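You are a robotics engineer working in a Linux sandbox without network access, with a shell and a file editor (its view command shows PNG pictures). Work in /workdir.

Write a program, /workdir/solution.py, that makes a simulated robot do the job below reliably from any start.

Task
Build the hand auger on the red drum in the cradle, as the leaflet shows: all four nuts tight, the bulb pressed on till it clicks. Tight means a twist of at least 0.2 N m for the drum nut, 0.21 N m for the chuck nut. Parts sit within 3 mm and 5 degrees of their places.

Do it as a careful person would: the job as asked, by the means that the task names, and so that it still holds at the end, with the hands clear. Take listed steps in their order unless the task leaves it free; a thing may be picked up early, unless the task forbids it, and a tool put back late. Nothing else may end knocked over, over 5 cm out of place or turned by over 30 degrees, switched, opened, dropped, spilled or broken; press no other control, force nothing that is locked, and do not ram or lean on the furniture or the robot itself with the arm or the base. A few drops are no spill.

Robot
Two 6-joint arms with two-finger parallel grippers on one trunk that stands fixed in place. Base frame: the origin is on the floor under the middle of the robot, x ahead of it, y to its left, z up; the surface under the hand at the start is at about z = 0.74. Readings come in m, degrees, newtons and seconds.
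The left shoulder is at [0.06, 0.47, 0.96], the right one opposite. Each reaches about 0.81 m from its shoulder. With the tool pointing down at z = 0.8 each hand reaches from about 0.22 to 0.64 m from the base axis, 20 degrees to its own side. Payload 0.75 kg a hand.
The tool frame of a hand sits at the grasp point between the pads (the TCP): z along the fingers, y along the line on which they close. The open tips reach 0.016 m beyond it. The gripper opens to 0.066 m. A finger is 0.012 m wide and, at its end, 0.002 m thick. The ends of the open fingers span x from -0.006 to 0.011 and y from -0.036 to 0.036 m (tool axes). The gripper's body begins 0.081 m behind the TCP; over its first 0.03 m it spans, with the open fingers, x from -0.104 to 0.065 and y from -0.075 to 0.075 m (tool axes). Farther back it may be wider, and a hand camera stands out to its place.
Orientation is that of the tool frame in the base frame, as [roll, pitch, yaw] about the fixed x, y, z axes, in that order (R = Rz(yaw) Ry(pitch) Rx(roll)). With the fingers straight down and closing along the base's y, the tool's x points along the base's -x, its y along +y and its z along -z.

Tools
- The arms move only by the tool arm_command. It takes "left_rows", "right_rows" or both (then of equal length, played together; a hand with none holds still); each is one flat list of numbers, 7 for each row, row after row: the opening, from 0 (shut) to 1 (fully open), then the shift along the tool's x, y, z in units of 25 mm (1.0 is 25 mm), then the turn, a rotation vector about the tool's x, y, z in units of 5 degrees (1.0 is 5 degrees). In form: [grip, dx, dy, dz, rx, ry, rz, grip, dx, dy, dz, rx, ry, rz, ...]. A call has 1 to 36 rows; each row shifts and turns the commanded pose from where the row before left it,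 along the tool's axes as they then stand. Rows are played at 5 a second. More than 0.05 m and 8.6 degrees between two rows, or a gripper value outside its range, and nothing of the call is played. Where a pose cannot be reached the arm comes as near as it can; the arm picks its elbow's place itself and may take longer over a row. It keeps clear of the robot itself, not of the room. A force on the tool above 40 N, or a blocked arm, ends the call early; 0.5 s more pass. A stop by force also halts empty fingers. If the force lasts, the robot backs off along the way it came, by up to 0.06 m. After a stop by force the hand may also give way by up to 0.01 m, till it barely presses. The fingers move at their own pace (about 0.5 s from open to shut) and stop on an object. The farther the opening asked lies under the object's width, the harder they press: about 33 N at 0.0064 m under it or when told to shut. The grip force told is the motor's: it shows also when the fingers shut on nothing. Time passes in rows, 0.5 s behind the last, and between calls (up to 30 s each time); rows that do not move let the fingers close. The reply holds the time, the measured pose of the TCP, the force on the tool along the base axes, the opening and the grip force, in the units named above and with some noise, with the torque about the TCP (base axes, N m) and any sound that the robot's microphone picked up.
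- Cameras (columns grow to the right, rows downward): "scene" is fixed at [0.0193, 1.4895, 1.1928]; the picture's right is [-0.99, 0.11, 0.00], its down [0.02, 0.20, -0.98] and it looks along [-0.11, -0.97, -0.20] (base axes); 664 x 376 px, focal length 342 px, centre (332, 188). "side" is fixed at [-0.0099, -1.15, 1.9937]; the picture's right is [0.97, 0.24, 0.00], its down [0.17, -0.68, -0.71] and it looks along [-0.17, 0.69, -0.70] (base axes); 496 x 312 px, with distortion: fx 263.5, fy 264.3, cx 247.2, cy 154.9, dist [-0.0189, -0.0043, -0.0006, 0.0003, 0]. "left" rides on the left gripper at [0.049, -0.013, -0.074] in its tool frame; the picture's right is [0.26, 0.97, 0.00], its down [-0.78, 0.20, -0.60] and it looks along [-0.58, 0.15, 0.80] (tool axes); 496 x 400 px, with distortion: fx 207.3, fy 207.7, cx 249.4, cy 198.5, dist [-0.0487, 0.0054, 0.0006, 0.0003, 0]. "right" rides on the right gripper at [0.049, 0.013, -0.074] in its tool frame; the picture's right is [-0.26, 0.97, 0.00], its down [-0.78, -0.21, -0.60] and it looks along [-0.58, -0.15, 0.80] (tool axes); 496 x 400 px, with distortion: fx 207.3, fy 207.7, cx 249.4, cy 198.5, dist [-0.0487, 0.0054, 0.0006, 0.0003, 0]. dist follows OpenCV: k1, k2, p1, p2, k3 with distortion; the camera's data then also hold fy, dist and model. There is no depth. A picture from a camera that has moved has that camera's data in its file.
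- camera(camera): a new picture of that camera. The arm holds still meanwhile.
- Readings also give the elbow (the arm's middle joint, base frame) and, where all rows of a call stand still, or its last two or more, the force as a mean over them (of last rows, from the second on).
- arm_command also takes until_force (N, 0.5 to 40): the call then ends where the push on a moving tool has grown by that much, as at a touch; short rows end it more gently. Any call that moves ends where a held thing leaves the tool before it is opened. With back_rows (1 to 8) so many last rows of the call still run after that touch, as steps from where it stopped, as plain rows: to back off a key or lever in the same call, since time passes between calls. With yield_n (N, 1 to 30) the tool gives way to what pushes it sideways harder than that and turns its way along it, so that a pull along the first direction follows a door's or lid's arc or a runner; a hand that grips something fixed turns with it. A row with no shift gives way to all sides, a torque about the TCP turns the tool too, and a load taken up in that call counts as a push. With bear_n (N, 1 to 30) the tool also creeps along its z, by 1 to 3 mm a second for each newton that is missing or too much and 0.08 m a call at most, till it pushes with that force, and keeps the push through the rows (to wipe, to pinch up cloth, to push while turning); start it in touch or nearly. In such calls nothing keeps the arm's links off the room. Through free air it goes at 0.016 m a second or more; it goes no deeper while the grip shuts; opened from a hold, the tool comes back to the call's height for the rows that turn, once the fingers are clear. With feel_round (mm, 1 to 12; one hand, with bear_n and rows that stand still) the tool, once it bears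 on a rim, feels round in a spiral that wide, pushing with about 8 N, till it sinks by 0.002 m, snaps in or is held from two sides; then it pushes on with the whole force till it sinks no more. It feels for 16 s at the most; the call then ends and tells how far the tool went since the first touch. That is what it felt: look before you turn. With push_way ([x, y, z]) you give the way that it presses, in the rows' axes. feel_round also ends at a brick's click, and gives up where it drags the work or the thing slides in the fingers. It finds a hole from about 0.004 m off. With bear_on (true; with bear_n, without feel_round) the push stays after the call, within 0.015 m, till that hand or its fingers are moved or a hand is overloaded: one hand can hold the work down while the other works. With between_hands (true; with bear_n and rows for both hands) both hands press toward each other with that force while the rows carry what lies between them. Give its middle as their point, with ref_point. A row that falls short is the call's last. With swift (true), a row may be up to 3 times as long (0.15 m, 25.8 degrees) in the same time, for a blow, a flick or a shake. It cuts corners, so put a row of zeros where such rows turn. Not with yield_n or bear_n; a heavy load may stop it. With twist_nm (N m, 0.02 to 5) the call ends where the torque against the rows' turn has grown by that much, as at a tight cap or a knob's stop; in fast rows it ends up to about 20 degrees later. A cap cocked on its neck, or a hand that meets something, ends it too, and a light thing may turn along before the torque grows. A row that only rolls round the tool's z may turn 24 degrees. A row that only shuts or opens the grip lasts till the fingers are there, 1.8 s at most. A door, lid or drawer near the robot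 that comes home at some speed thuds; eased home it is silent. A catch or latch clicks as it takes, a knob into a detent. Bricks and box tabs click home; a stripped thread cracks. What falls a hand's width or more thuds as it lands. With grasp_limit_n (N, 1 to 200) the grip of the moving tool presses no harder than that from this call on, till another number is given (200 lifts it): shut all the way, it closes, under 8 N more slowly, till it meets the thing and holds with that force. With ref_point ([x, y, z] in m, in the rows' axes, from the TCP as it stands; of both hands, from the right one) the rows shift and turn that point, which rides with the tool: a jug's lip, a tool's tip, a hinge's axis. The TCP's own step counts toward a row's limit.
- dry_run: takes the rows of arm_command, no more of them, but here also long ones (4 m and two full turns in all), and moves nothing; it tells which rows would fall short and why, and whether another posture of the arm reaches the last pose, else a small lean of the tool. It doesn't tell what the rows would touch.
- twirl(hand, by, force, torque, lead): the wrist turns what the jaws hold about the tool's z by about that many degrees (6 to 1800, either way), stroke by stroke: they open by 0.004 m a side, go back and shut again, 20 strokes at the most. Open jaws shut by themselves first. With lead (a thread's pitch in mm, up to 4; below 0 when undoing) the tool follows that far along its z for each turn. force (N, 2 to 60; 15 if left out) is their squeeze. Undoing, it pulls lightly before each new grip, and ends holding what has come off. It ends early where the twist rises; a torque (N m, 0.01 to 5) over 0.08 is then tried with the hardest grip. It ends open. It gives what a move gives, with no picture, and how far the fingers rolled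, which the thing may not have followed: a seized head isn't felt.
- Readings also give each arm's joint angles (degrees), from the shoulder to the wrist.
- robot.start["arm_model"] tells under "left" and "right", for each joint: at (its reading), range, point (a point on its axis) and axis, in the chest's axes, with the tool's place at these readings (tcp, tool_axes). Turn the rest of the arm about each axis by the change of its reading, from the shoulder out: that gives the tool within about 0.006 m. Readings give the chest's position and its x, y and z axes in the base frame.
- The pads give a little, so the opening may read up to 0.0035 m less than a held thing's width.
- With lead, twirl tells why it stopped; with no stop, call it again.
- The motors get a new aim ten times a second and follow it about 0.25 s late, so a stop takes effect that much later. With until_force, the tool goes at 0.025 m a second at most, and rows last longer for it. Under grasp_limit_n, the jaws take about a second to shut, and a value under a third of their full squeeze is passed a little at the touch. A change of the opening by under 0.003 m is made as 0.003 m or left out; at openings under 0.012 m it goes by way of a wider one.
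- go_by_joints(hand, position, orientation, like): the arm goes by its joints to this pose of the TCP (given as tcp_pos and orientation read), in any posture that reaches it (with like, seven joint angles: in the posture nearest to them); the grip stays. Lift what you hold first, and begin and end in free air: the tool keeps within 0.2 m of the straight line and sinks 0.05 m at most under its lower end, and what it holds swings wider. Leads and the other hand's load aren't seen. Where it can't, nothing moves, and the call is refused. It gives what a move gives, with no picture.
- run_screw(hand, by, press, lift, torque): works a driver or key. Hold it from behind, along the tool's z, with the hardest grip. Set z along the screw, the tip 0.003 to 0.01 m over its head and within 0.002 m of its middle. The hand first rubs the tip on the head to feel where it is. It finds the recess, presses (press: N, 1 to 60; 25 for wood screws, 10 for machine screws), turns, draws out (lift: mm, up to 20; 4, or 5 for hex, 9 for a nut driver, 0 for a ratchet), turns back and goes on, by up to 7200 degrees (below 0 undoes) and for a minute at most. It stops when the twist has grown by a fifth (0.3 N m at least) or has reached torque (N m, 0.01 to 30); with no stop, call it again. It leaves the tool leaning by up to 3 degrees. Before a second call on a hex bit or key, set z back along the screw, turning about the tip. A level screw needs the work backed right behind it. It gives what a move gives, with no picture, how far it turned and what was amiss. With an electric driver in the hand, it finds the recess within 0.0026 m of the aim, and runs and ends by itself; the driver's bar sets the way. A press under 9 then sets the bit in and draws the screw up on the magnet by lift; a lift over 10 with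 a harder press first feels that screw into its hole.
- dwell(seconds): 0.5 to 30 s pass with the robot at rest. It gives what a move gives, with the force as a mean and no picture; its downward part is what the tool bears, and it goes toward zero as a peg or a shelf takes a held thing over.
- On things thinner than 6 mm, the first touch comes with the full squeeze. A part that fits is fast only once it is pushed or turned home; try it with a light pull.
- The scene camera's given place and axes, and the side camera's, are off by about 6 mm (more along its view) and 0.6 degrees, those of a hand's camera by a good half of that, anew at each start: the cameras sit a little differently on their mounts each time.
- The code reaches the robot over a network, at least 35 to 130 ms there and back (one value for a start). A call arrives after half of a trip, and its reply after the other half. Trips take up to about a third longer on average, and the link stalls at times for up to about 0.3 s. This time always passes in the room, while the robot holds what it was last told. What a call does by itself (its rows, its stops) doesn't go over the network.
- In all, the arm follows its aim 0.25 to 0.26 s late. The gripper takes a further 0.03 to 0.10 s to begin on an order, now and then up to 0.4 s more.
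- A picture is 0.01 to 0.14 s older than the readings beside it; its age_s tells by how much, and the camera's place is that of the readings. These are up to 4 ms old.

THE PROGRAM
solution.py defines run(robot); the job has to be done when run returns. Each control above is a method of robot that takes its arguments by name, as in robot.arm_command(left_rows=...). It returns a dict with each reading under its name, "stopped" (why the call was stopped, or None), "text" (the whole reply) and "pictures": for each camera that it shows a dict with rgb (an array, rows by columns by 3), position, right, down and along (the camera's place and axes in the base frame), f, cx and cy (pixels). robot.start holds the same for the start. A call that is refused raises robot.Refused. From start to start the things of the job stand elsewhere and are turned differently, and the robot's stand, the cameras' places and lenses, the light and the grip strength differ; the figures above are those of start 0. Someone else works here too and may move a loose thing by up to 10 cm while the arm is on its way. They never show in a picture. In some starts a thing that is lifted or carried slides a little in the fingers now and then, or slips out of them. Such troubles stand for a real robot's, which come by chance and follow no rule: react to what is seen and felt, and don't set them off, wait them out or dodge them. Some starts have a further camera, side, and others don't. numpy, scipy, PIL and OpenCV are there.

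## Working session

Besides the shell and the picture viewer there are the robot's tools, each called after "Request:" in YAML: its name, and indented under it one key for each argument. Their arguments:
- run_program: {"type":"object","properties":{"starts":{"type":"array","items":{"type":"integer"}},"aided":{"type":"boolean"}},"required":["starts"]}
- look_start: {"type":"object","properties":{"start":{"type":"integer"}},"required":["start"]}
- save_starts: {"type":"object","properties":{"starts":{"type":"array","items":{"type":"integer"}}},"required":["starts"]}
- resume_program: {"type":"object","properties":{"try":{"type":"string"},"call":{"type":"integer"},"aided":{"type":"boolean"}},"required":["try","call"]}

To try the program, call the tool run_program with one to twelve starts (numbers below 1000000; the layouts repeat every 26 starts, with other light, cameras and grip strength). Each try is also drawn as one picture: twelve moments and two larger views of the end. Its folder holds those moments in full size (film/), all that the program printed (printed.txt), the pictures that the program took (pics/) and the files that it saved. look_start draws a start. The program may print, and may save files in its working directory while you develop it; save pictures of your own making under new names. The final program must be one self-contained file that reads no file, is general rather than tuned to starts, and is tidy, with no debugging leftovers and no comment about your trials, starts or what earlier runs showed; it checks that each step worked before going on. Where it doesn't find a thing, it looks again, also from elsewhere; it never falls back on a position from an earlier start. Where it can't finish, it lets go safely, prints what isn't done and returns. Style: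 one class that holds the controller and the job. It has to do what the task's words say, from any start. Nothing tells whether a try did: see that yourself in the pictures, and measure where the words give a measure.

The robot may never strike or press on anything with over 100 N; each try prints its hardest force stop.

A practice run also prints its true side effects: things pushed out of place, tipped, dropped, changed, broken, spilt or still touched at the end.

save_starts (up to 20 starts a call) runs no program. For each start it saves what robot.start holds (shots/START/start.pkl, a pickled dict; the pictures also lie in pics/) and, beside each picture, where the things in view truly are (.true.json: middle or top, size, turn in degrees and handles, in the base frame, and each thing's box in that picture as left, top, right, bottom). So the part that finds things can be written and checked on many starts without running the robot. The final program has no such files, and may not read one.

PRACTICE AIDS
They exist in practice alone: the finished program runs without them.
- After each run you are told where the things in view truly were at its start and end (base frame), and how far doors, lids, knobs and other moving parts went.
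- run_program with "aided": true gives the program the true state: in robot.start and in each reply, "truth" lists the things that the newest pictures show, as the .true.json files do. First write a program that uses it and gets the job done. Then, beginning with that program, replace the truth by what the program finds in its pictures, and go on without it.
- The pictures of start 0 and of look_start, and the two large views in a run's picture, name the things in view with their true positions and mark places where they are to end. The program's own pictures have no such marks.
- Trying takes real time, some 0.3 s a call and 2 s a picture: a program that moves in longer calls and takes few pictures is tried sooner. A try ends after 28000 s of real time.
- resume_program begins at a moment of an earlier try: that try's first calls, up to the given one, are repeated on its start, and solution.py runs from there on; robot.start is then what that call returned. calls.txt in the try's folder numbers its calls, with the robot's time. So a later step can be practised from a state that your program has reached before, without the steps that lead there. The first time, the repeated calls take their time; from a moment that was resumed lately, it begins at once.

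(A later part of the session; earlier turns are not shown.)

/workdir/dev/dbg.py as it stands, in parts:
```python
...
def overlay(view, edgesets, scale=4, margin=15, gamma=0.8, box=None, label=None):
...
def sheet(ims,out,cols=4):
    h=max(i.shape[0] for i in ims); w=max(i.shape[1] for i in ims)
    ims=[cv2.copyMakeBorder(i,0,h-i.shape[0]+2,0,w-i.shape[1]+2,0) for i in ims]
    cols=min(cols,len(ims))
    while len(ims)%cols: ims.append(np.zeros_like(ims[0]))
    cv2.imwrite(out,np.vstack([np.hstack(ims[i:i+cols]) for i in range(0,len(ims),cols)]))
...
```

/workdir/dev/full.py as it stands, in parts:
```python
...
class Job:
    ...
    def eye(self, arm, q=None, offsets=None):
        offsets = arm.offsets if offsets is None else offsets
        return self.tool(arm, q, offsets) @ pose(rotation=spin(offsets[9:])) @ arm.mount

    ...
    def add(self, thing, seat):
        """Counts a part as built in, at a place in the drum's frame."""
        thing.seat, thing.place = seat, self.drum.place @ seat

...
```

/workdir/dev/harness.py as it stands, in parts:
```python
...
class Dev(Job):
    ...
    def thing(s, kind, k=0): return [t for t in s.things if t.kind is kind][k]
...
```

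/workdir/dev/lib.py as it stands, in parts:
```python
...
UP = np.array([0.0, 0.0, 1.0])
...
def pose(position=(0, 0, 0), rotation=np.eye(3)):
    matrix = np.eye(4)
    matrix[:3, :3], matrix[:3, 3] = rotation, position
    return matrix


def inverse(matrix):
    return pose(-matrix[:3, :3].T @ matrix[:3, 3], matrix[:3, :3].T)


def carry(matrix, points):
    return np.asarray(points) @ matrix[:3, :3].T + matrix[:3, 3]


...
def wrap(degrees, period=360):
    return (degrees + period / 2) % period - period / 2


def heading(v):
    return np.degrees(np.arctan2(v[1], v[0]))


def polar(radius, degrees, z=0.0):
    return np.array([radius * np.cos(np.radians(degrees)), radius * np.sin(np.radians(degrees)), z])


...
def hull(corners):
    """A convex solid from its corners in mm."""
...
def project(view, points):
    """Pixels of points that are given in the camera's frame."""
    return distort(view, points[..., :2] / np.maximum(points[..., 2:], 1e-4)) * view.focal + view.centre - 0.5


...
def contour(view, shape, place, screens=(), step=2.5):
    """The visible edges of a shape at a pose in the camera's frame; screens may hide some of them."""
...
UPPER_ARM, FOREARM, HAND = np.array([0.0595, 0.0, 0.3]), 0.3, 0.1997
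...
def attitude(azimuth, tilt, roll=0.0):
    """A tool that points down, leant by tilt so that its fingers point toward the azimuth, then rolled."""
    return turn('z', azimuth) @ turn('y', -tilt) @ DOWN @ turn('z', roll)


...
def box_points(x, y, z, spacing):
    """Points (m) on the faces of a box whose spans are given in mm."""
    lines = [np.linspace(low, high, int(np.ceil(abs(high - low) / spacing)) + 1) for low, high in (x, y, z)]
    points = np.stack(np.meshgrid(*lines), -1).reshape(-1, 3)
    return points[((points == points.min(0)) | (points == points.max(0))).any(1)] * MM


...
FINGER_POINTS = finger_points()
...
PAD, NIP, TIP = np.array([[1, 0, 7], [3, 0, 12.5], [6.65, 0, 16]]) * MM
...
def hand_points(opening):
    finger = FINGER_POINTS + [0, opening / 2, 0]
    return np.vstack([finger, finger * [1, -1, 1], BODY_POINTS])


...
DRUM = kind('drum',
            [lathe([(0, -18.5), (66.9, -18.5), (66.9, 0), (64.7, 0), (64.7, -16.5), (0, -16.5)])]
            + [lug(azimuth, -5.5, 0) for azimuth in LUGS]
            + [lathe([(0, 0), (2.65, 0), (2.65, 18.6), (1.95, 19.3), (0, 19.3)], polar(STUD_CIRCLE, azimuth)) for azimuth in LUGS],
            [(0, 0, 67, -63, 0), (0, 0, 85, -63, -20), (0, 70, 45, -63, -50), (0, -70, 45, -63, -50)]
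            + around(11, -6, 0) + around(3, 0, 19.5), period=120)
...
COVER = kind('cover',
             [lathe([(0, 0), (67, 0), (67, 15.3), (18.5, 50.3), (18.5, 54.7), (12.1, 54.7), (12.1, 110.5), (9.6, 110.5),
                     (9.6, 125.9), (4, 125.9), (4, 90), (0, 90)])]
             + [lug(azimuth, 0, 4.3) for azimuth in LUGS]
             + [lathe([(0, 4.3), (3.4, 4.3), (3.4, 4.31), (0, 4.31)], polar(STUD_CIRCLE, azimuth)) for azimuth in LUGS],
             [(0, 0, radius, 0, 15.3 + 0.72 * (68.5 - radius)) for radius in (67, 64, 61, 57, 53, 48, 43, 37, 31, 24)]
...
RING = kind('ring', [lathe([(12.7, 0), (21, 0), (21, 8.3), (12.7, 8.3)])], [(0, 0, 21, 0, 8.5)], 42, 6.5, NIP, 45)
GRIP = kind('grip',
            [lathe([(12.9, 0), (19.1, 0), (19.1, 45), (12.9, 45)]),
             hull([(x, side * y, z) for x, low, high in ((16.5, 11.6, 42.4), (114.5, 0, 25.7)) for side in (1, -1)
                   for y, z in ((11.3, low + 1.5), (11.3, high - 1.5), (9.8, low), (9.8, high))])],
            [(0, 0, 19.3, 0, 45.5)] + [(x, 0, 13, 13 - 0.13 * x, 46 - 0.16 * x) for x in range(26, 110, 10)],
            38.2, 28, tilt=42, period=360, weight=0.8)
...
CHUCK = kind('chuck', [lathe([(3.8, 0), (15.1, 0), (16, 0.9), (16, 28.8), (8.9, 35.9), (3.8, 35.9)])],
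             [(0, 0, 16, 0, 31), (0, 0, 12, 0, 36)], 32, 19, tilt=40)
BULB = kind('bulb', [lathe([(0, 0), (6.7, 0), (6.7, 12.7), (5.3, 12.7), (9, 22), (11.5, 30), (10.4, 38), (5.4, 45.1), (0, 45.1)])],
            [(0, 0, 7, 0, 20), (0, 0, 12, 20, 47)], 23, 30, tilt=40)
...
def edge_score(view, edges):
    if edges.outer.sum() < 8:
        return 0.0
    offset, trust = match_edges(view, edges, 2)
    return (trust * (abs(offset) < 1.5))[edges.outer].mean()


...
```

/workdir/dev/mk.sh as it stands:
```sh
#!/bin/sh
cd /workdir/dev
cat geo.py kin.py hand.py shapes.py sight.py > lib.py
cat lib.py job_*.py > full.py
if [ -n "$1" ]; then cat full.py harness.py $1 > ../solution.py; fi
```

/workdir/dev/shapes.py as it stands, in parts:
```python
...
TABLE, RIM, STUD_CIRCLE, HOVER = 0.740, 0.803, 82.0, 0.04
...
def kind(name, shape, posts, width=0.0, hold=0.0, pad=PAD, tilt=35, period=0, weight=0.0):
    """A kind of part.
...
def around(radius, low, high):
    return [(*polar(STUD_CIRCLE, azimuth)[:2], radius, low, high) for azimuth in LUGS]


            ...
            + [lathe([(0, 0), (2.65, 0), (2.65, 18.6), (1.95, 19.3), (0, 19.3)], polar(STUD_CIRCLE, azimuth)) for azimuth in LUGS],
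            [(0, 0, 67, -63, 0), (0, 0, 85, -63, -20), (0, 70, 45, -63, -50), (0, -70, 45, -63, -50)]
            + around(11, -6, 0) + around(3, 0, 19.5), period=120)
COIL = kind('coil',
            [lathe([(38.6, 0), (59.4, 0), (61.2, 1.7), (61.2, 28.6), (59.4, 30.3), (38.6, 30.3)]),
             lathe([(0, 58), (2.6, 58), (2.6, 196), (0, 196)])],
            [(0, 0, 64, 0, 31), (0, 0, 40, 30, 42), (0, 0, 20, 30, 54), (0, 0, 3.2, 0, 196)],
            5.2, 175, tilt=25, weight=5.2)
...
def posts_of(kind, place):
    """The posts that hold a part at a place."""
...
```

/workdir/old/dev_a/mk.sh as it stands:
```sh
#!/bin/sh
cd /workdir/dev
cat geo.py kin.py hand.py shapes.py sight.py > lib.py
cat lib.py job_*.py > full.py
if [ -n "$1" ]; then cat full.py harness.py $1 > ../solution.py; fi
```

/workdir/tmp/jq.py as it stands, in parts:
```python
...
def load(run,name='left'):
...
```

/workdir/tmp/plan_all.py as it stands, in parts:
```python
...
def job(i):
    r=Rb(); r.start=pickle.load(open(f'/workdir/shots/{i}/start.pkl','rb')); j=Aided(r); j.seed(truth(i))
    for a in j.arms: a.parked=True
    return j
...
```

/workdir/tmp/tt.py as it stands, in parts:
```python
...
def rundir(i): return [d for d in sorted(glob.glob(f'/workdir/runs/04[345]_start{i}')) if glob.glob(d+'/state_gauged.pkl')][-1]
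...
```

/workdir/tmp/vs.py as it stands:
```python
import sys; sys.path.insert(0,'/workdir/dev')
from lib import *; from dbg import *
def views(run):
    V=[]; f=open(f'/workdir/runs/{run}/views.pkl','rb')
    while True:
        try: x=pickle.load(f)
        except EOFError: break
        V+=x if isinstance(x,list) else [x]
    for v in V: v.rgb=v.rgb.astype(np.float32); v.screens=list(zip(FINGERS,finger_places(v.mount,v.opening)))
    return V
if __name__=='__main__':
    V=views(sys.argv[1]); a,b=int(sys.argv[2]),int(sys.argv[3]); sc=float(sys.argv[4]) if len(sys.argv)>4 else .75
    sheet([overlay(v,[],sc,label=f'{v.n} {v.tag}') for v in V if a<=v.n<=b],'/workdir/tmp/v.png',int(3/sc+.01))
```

View /workdir/tmp/v.png

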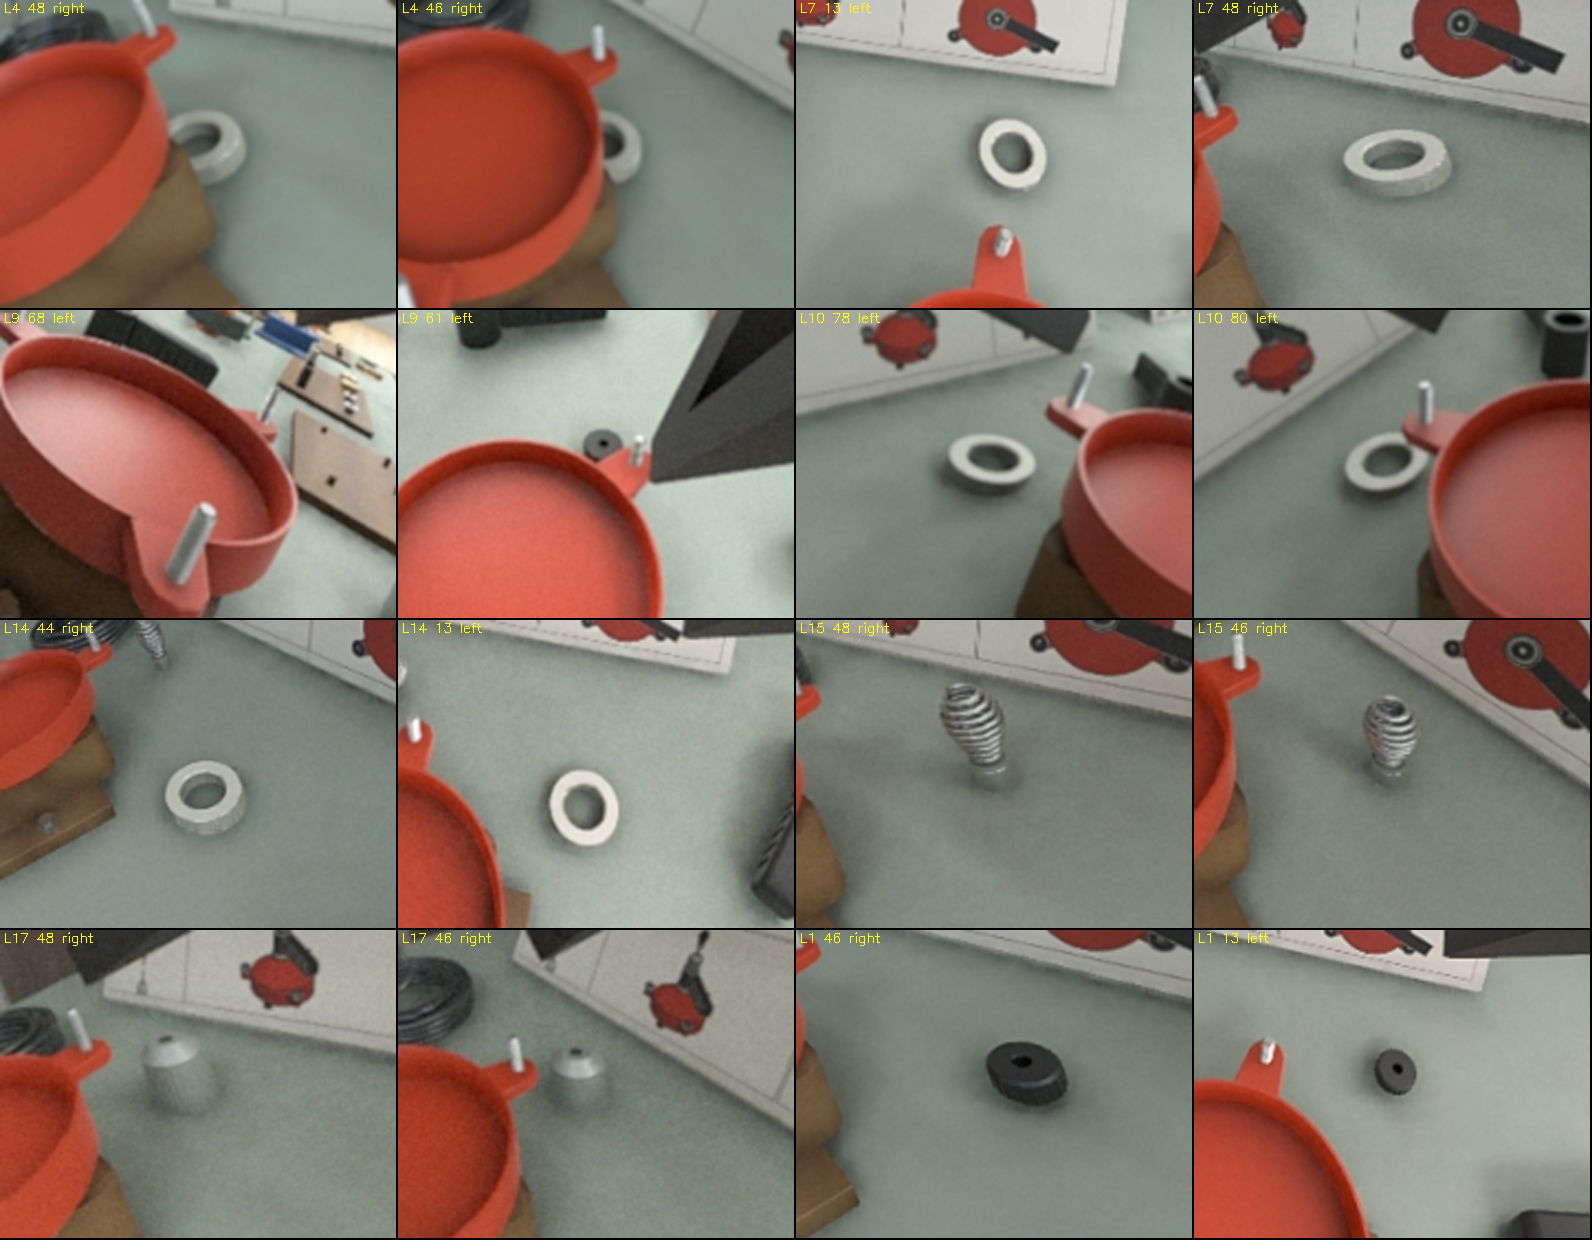

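```bash
cd /workdir && cat > tmp/cr.py <<'E'
import sys; sys.path.insert(0,'/workdir/tmp')
from vs import *; from tt import *
import plan_all as PA
def gauged(i):
    d=pickle.load(open(rundir(i)+'/state_gauged.pkl','rb'))[1]; j=PA.job(i)
    V=views(rundir(i).split('/')[-1])
    for v in V:
        a=next(a for a in d['arms'] if a.name==v.arm); v.pose=j.eye(a,v.q); v.mount=a.mount
    return V,d['drum'].place
if __name__=='__main__':
  ims=[]
  for i in (3,16):
    V,D=gauged(i)
    for v in V:
        if v.tag=='gauge' or v.n in(17,38):
            P=carry(inverse(v.pose),D[:3,3]-[0,0,.03]); u=project(v,P)
            b=(int(np.clip(u[0]-130,0,236)),int(np.clip(u[1]-100,0,200))); ims.append(overlay(v,[],1.2,gamma=.6,box=(*b,b[0]+260,b[1]+200),label=f'L{i} {v.n} {v.arm}'))
  sheet(ims[:25],'/workdir/tmp/v.png',5)
E
python3 tmp/cr.py
```

```text
(no output)
```

View /workdir/tmp/v.png

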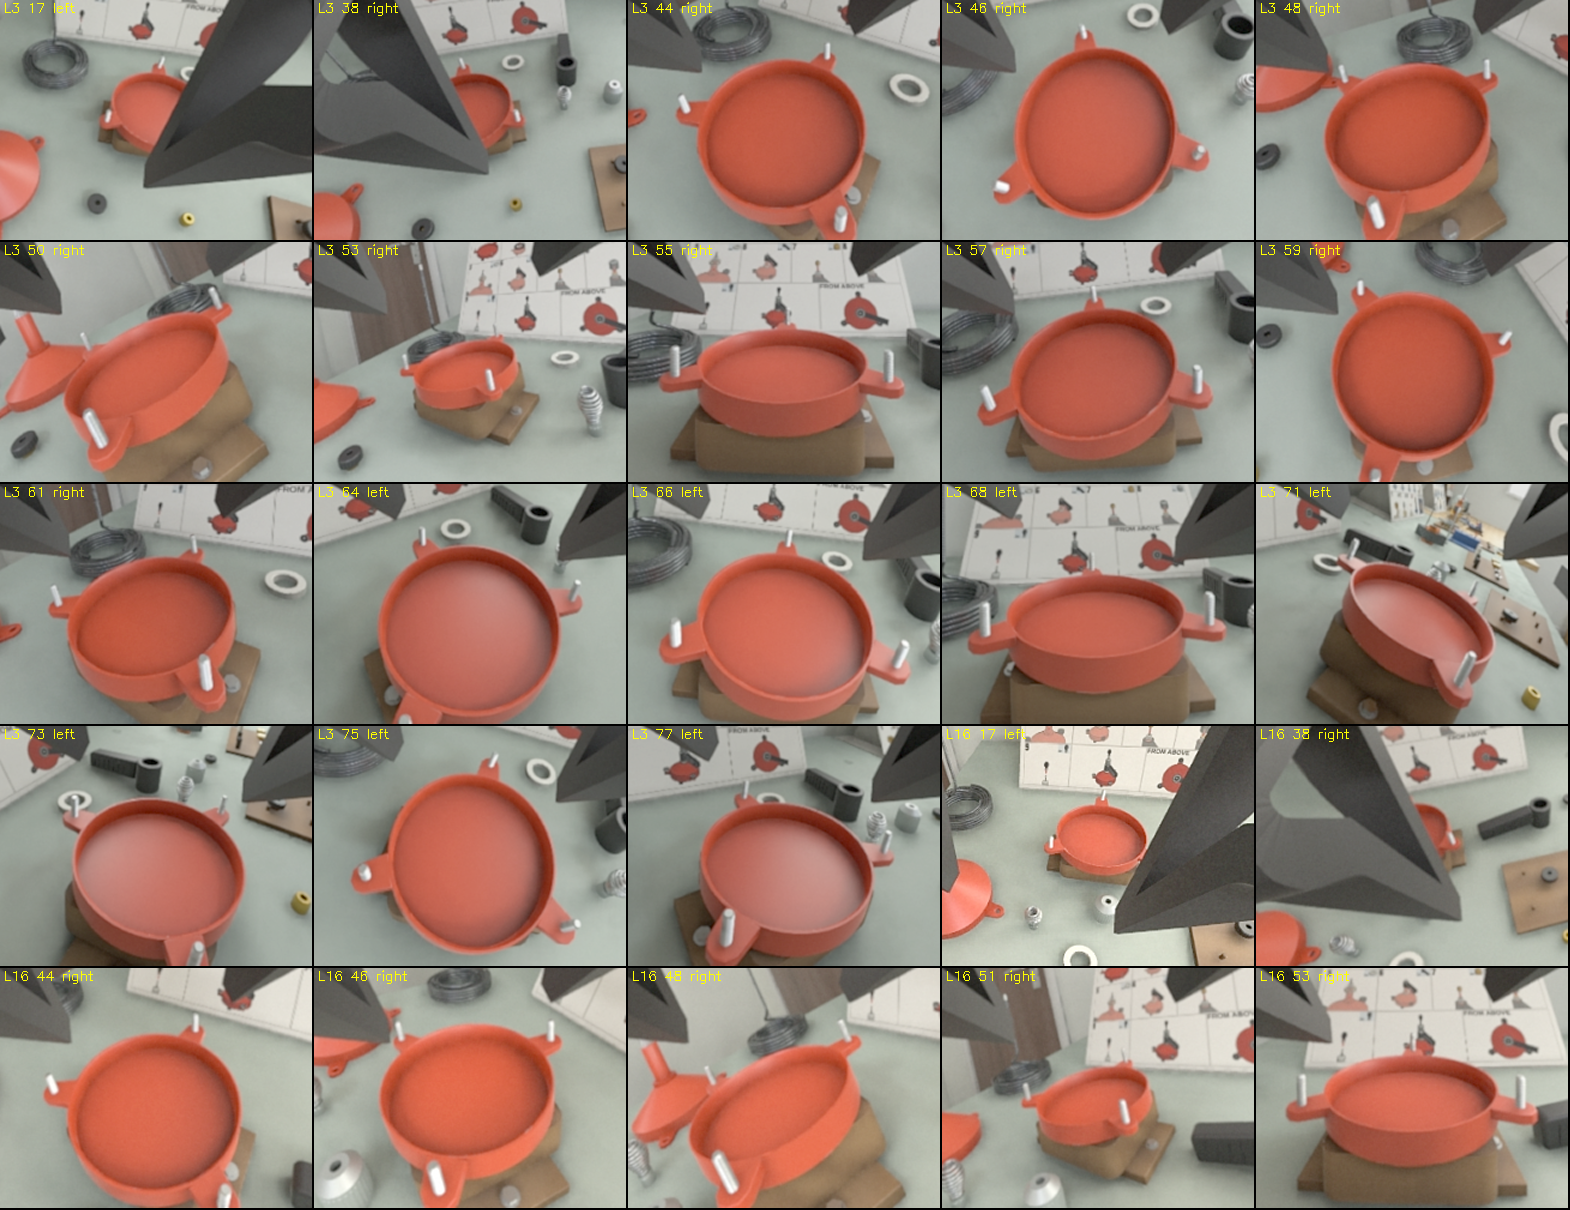

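```bash
cd /workdir && cat > tmp/cr2.py <<'E'
import sys; sys.path.insert(0,'/workdir/tmp')
from cr import *
def shape(a,b,h,fx,fy,fz,c=4):
    return [hull([(sx*x,sy*y,z) for x,y in((a,b-c),(a-c,b)) for sx in(1,-1) for sy in(1,-1) for z in(-63,-63+h)]),hull([(sx*fx,sy*fy,z) for sx in(1,-1) for sy in(1,-1) for z in(-63,-63+fz)])]
S=[(v,D) for V,D in map(gauged,(3,16)) for v in V if v.tag=='gauge' and v.pose[2,3]<.9]
def sc(p): return np.mean([edge_score(v,contour(v,shape(*p),inverse(v.pose)@pose(D[:3,3]),v.screens+[(DRUM.shape,inverse(v.pose)@D)])) for v,D in S])
p=np.array([56,56,38,42,82,10.])
for it in range(2):
    for k in range(6):
        c=[(sc(p+d*np.eye(6)[k]),d) for d in np.arange(-8,9,2)/(it+1)]; p[k]+=max(c)[1]; print(k,p,np.array(c)[:,0])
sheet([overlay(v,[contour(v,shape(*p),inverse(v.pose)@pose(D[:3,3]),v.screens+[(DRUM.shape,inverse(v.pose)@D)])],500,gamma=.6) for v,D in S[:9]],'/workdir/tmp/v.png',3)
E
python3 tmp/cr2.py
```

```text
0 [52. 56. 38. 42. 82. 10.] [0.09 0.07 0.18 0.13 0.08 0.08 0.05 0.04 0.04]
1 [52. 58. 38. 42. 82. 10.] [0.07 0.07 0.08 0.07 0.18 0.19 0.13 0.07 0.07]
2 [52. 58. 44. 42. 82. 10.] [0.15 0.16 0.17 0.19 0.19 0.2  0.21 0.22 0.22]
3 [52. 58. 44. 40. 82. 10.] [0.22 0.29 0.27 0.29 0.22 0.23 0.19 0.19 0.19]
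4 [52. 58. 44. 40. 78. 10.] [0.39 0.66 0.67 0.29 0.29 0.28 0.29 0.27 0.27]
5 [52. 58. 44. 40. 78.  8.] [0.33 0.38 0.57 0.68 0.67 0.43 0.32 0.31 0.33]
0 [52. 58. 44. 40. 78.  8.] [0.55 0.54 0.59 0.66 0.68 0.62 0.53 0.52 0.48]
1 [52. 56. 44. 40. 78.  8.] [0.59 0.67 0.7  0.7  0.68 0.6  0.58 0.54 0.47]
2 [52. 56. 45. 40. 78.  8.] [0.69 0.69 0.7  0.69 0.7  0.72 0.56 0.47 0.49]
3 [52. 56. 45. 40. 78.  8.] [0.71 0.69 0.7  0.69 0.72 0.71 0.67 0.68 0.69]
4 [52. 56. 45. 40. 78.  8.] [0.42 0.42 0.41 0.68 0.72 0.67 0.43 0.28 0.28]
5 [52. 56. 45. 40. 78.  9.] [0.4  0.48 0.6  0.68 0.72 0.72 0.71 0.6  0.44]
```

View /workdir/tmp/v.png

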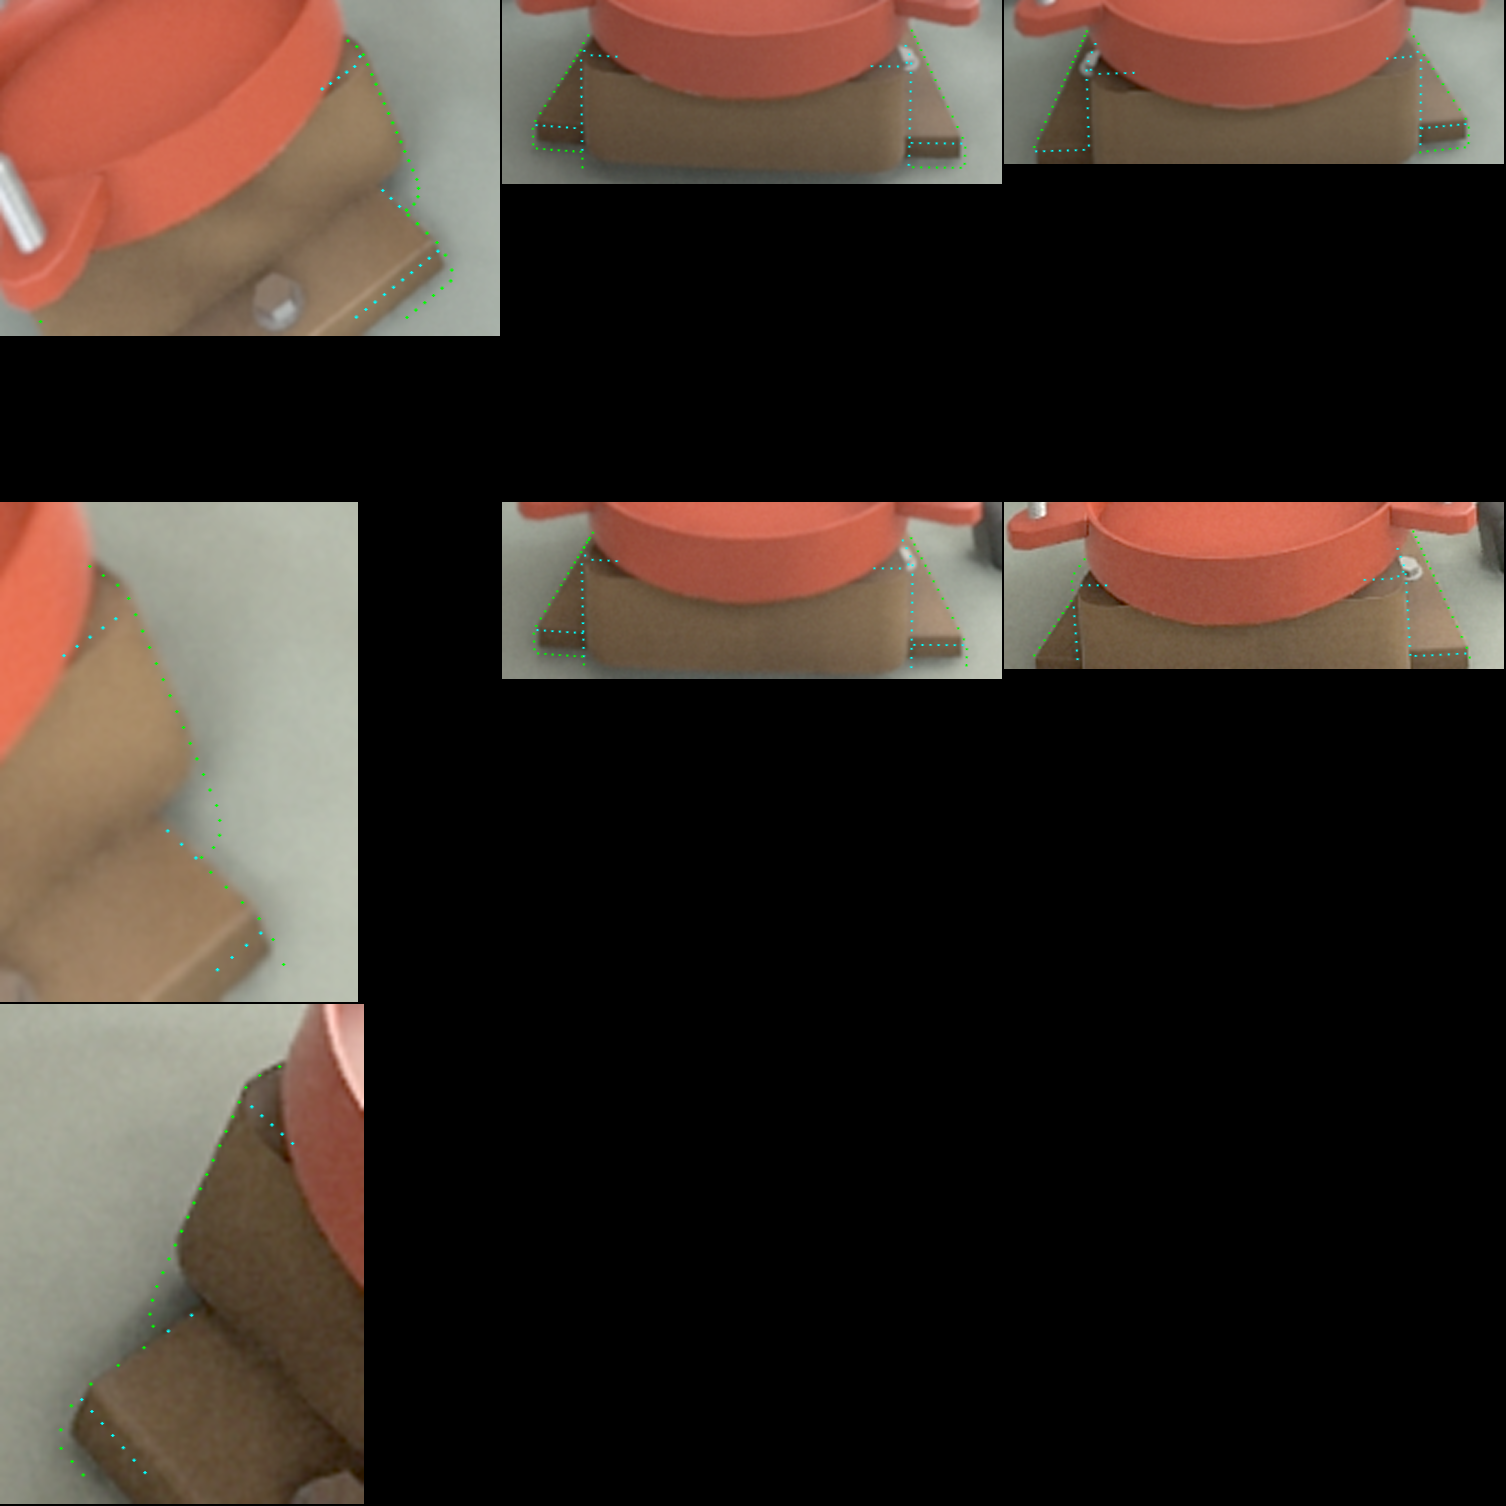

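```bash
cd /workdir && python3 - <<'E'
import re
s=open('dev/shapes.py').read()
s=s.replace("""            [(0, 0, 67, -63, 0), (0, 0, 85, -63, -20), (0, 70, 45, -63, -50), (0, -70, 45, -63, -50)]
            + around(11, -6, 0) + around(3, 0, 19.5), period=120)""","""            [(0, 0, 67, -19, 0), (0, 0, 57, -63, -19)] + around(11, -6, 0) + around(3, 0, 19.5)
            + [(x, y, 22, -63, -19) for x in (-37, 37) for y in (-37, 37)]
            + [(x, y, 19, -63, -54) for x in (-26, 0, 26) for y in (-62, 62)], period=120)""")
open('dev/shapes.py','w').write(s)
E
dev/mk.sh; cat > tmp/rake.py <<'E'
import sys; sys.path.insert(0,'/workdir/tmp')
from plan_all import *
from dbg import sheet
def field(posts,lo,n,h=.002):
    ax=[lo[k]+h*np.arange(n[k],dtype=np.float32) for k in range(3)]
    F=np.minimum(np.minimum(ax[2]-TABLE+.002,.03)[None,None,:],(0.8*(.75+.72*(ax[2][None,:]-TABLE)-ax[0][:,None]))[:,None,:])+np.zeros(n,np.float32)
    for x,y,r,f,t in posts:
        s=tuple(slice(*np.searchsorted(a,[l-.02,u+.02])) for a,l,u in zip(ax,(x-r,y-r,f),(x+r,y+r,t)))
        F[s]=np.minimum(F[s],np.maximum((np.hypot(ax[0][s[0],None]-x,ax[1][None,s[1]]-y)-r)[...,None],np.maximum(ax[2][s[2]]-t,f-ax[2][s[2]])))
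    return F.astype(np.float32)
O=np.array([attitude(az,ti,ro) for ti in range(0,61,5) for az in range(-120,121,10) for ro in range(-180,180,15)]); OP=np.array([(az,ti,ro) for ti in range(0,61,5) for az in range(-120,121,10) for ro in range(-180,180,15)])
P=hand_points(0); E=np.array([.0018,0,.016]); P=P[P[:,2]<.01]-E
rng=np.random.default_rng(0); P=P[rng.permutation(len(P))]
ims=[]
for i,name,c in ((1,'nut',(.648,.072)),(4,'ring',(.604,.096)),(7,'ring',(.627,.087)),(10,'ring',(.594,-.119)),(14,'ring',(.613,.098)),(15,'bulb',(.613,.062)),(17,'chuck',(.661,.121)),(15,'grip',(.70,-.129)),(25,'grip',(.723,-.228))):
    j=job(i); t=min(j.things,key=lambda t:np.linalg.norm(t.place[:2,3]-c)+(t.kind.name!=name)); j.add(j.thing(COIL),pose(-UP*.019))
    posts=j.posts(j.arms[0],[t]); lo=np.array([c[0]-.3,c[1]-.3,TABLE-.01]); n=(250,300,130); F=field(posts,lo,n)
    g=np.arange(-.08,.081,.005); M=np.zeros((len(g),len(g)))
    for a in j.arms:
      for u,dx in enumerate(g):
        for v,dy in enumerate(g):
            p=np.array([c[0]+dx,c[1]+dy,TABLE+.005]); d=np.linalg.norm(p-O@(E+HAND*UP)-a.shoulder,axis=1); k=np.flatnonzero(d<.602)
            for pts in (P[:20],P[20:100],P[100:400],P[400:]):
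                if not len(k): break
                idx=np.clip(((np.einsum('nij,pj->npi',O[k],pts)+p-lo)/.002+.5).astype(int),0,np.array(n)-1)
                k=k[F[idx[...,0],idx[...,1],idx[...,2]].min(1)>.003]
            if len(k): M[u,v]=max(M[u,v],.615-d[k].min())
    im=np.zeros((len(g),len(g),3),np.uint8); im[...,1]=np.clip(M/.05*255,0,255)[::-1,::-1]; im=cv2.resize(im,None,fx=12,fy=12,interpolation=0); S=12/.005
    px=lambda x,y:(int((c[1]+.0825-y)*S),int((c[0]+.0825-x)*S))
    for x,y,r,f,tp in posts: cv2.circle(im,px(x,y),int(r*S),(0,0,255),1)
    for x,y,r,f,tp in posts_of(t.kind,t.place): cv2.circle(im,px(x,y),int(r*S),(255,255,255),1)
    cv2.putText(im,f'L{i} {name}',(5,15),0,.5,(0,255,255)); ims.append(im)
sheet(ims,'/workdir/tmp/v.png',3)
E
time python3 tmp/rake.py
```

```text
Traceback (most recent call last):
  File "/workdir/tmp/rake.py", line 3, in <module>
    from dbg import sheet
ModuleNotFoundError: No module named 'dbg'

real	0m1.092s
user	0m1.147s
sys	0m0.081s
```

View /workdir/tmp/v.png

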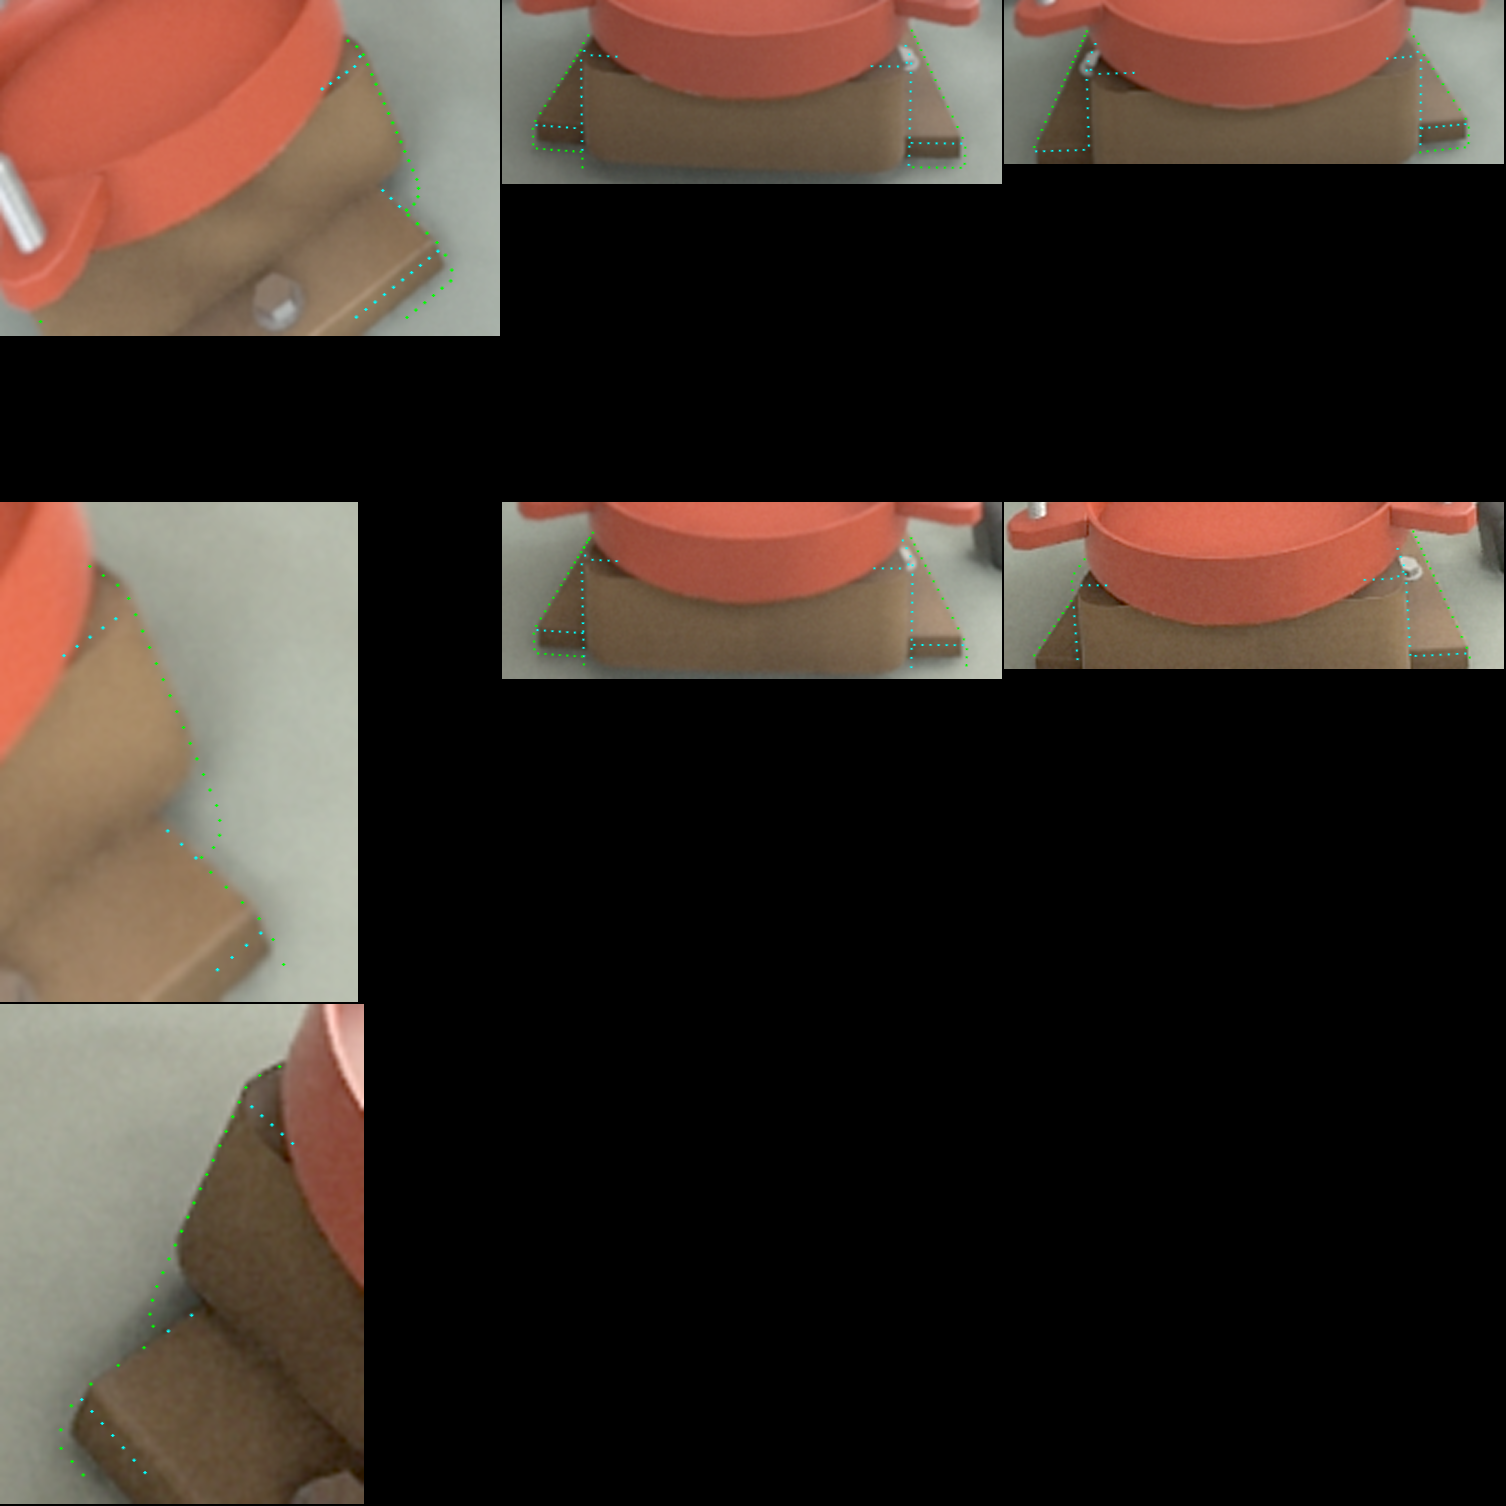

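```bash
cd /workdir && sed -i "s#^from dbg import sheet#sys.path.insert(0,'/workdir/dev'); from dbg import sheet#" tmp/rake.py && time python3 tmp/rake.py
```

```text
Still running in the background as job /tmp/bash_jobs.1000/35970ea212b8 (pid 7129).
```

View /workdir/tmp/v.png

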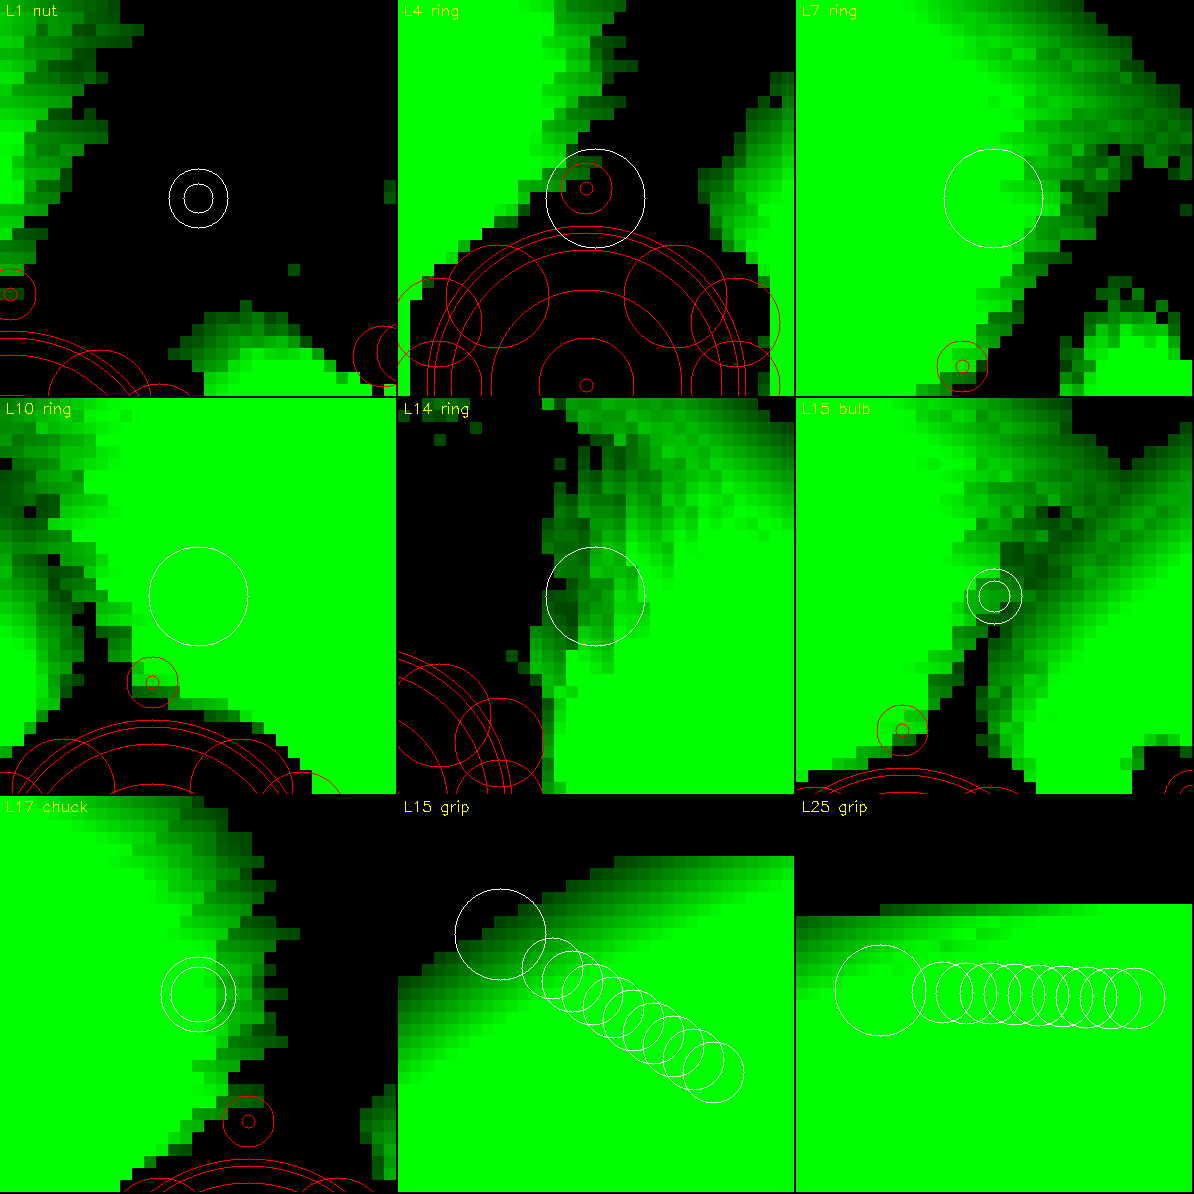

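```bash
cd /workdir && cat > tmp/feas2.py <<'E'
import sys; sys.path.insert(0,'/workdir/tmp')
from plan_all import *
src=open('/workdir/tmp/rake.py').read(); exec(src[src.index('def field'):src.index('O=np.array')])
def hp(side,op):
    f=FINGER_POINTS+[0,op/2,0]
    return np.vstack([f,f*[1,-1,1]]+[box_points(*s,12) for s in [((-15,33),(-75,75),(-105,-75)),((-40,25),(-25,25),(-225,-105)),((-110,-40),(-21,21),(-140,-85)),((42,66),sorted((-24*side,-1*side)),(-92,-69))]])
rng=np.random.default_rng(0)
def search(j,F,lo,n,cands,op,need=.003):
    best=(9,'NONE'); R=np.array([c[1] for c in cands]); O=np.array([c[0] for c in cands])
    for a in j.arms:
        P=hp(a.side,op); P=P[P[:,2]<.005]; P=P[rng.permutation(len(P))]
        d=np.linalg.norm(O-R[:,:,2]*HAND-a.shoulder,axis=1); k=np.flatnonzero(d<.603)
        for pts in (P[:20],P[20:100],P[100:400],P):
            if not len(k): break
            idx=np.clip(((pts@R[k].transpose(0,2,1)+O[k][:,None]-lo)/.002+.5).astype(int),0,np.array(n)-1)
            room=F[idx[...,0],idx[...,1],idx[...,2]].min(1); k,room=k[room>need],room[room>need]
        if len(k):
            c=np.maximum(d[k]-.575,0)+2*np.maximum(.008-room,0); m=c.argmin()
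            if c[m]<best[0]: best=c[m],f'{a.name[0]} d{d[k][m]*1000:.0f} r{room[m]*1000:.0f} {cands[k[m]][2]} n{len(k)}'
    return best[1]
AT=[(az,ti,attitude(az,ti)) for ti in range(-40,56,5) for az in range(-180,180,5)]
RO=[(az,ti,ro,attitude(az,ti,ro)) for ti in range(0,56,5) for az in range(-120,121,5) for ro in range(-180,180,15)]
for i,name,c in ((1,'nut',(.648,.072)),(3,'ring',(.615,-.079)),(4,'ring',(.604,.096)),(7,'ring',(.627,.087)),(9,'nut',(.458,.04)),(10,'ring',(.594,-.119)),(11,'ring',(.616,.114)),(14,'ring',(.613,.098)),(21,'ring',(.553,.154)),(15,'bulb',(.613,.062)),(17,'chuck',(.661,.121)),(14,'grip',(.67,-.07)),(15,'grip',(.70,-.129)),(25,'grip',(.723,-.228))):
    j=job(i); t=min(j.things,key=lambda t:np.linalg.norm(t.place[:2,3]-c)+(t.kind.name!=name)); k=t.kind; print(i,name)
    for st in range(3):
        if st==1: j.add(j.thing(COIL),pose(-UP*.019))
        if st==2: j.add(j.thing(COVER),np.eye(4))
        posts=j.posts(j.arms[0],[t]); lo=np.array([c[0]-.3,c[1]-.3,TABLE-.01]); n=(250,300,130); F=field(posts,lo,n)
        p=t.place[:3,3]; out=[]
        hs={GRIP:(.028,.04),CHUCK:(.019,.026),BULB:(.03,.034)}.get(k,(k.hold,))
        out.append('across '+search(j,F,lo,n,[(p+UP*h-R@NIP,R,(az,ti)) for az,ti,R in AT for h in hs if k is not GRIP or abs(wrap(az-heading(t.place[:3,0])-90,180))>35],k.width+.008))
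        if k in(RING,GRIP):
            h=k.posts[0,4]-.002
            out.append('wall '+search(j,F,lo,n,[(p+UP*h+polar(.0165,az+s)-R@NIP,R,(az,ti,s)) for az,ti,R in AT for s in(90,-90)],.016))
            out.append('rake '+search(j,F,lo,n,[(p+UP*(h-.003)-R@[.0018,0,.016],R,(az,ti,ro)) for az,ti,ro,R in RO],0))
        print('   ',st,' | '.join(out),flush=True)
E
time python3 tmp/feas2.py
```

```text
1 nutTraceback (most recent call last):
  File "/workdir/tmp/feas2.py", line 30, in <module>
    hs={GRIP:(.028,.04),CHUCK:(.019,.026),BULB:(.03,.034)}.get(k,(k.hold,))
       ^^^^^^^^^^^^^^^^^^^^^^^^^^^^^^^^^^^^^^^^^^^^^^^^^^^
TypeError: unhashable type: 'types.SimpleNamespace'

real	0m1.697s
user	0m1.483s
sys	0m0.293s
```

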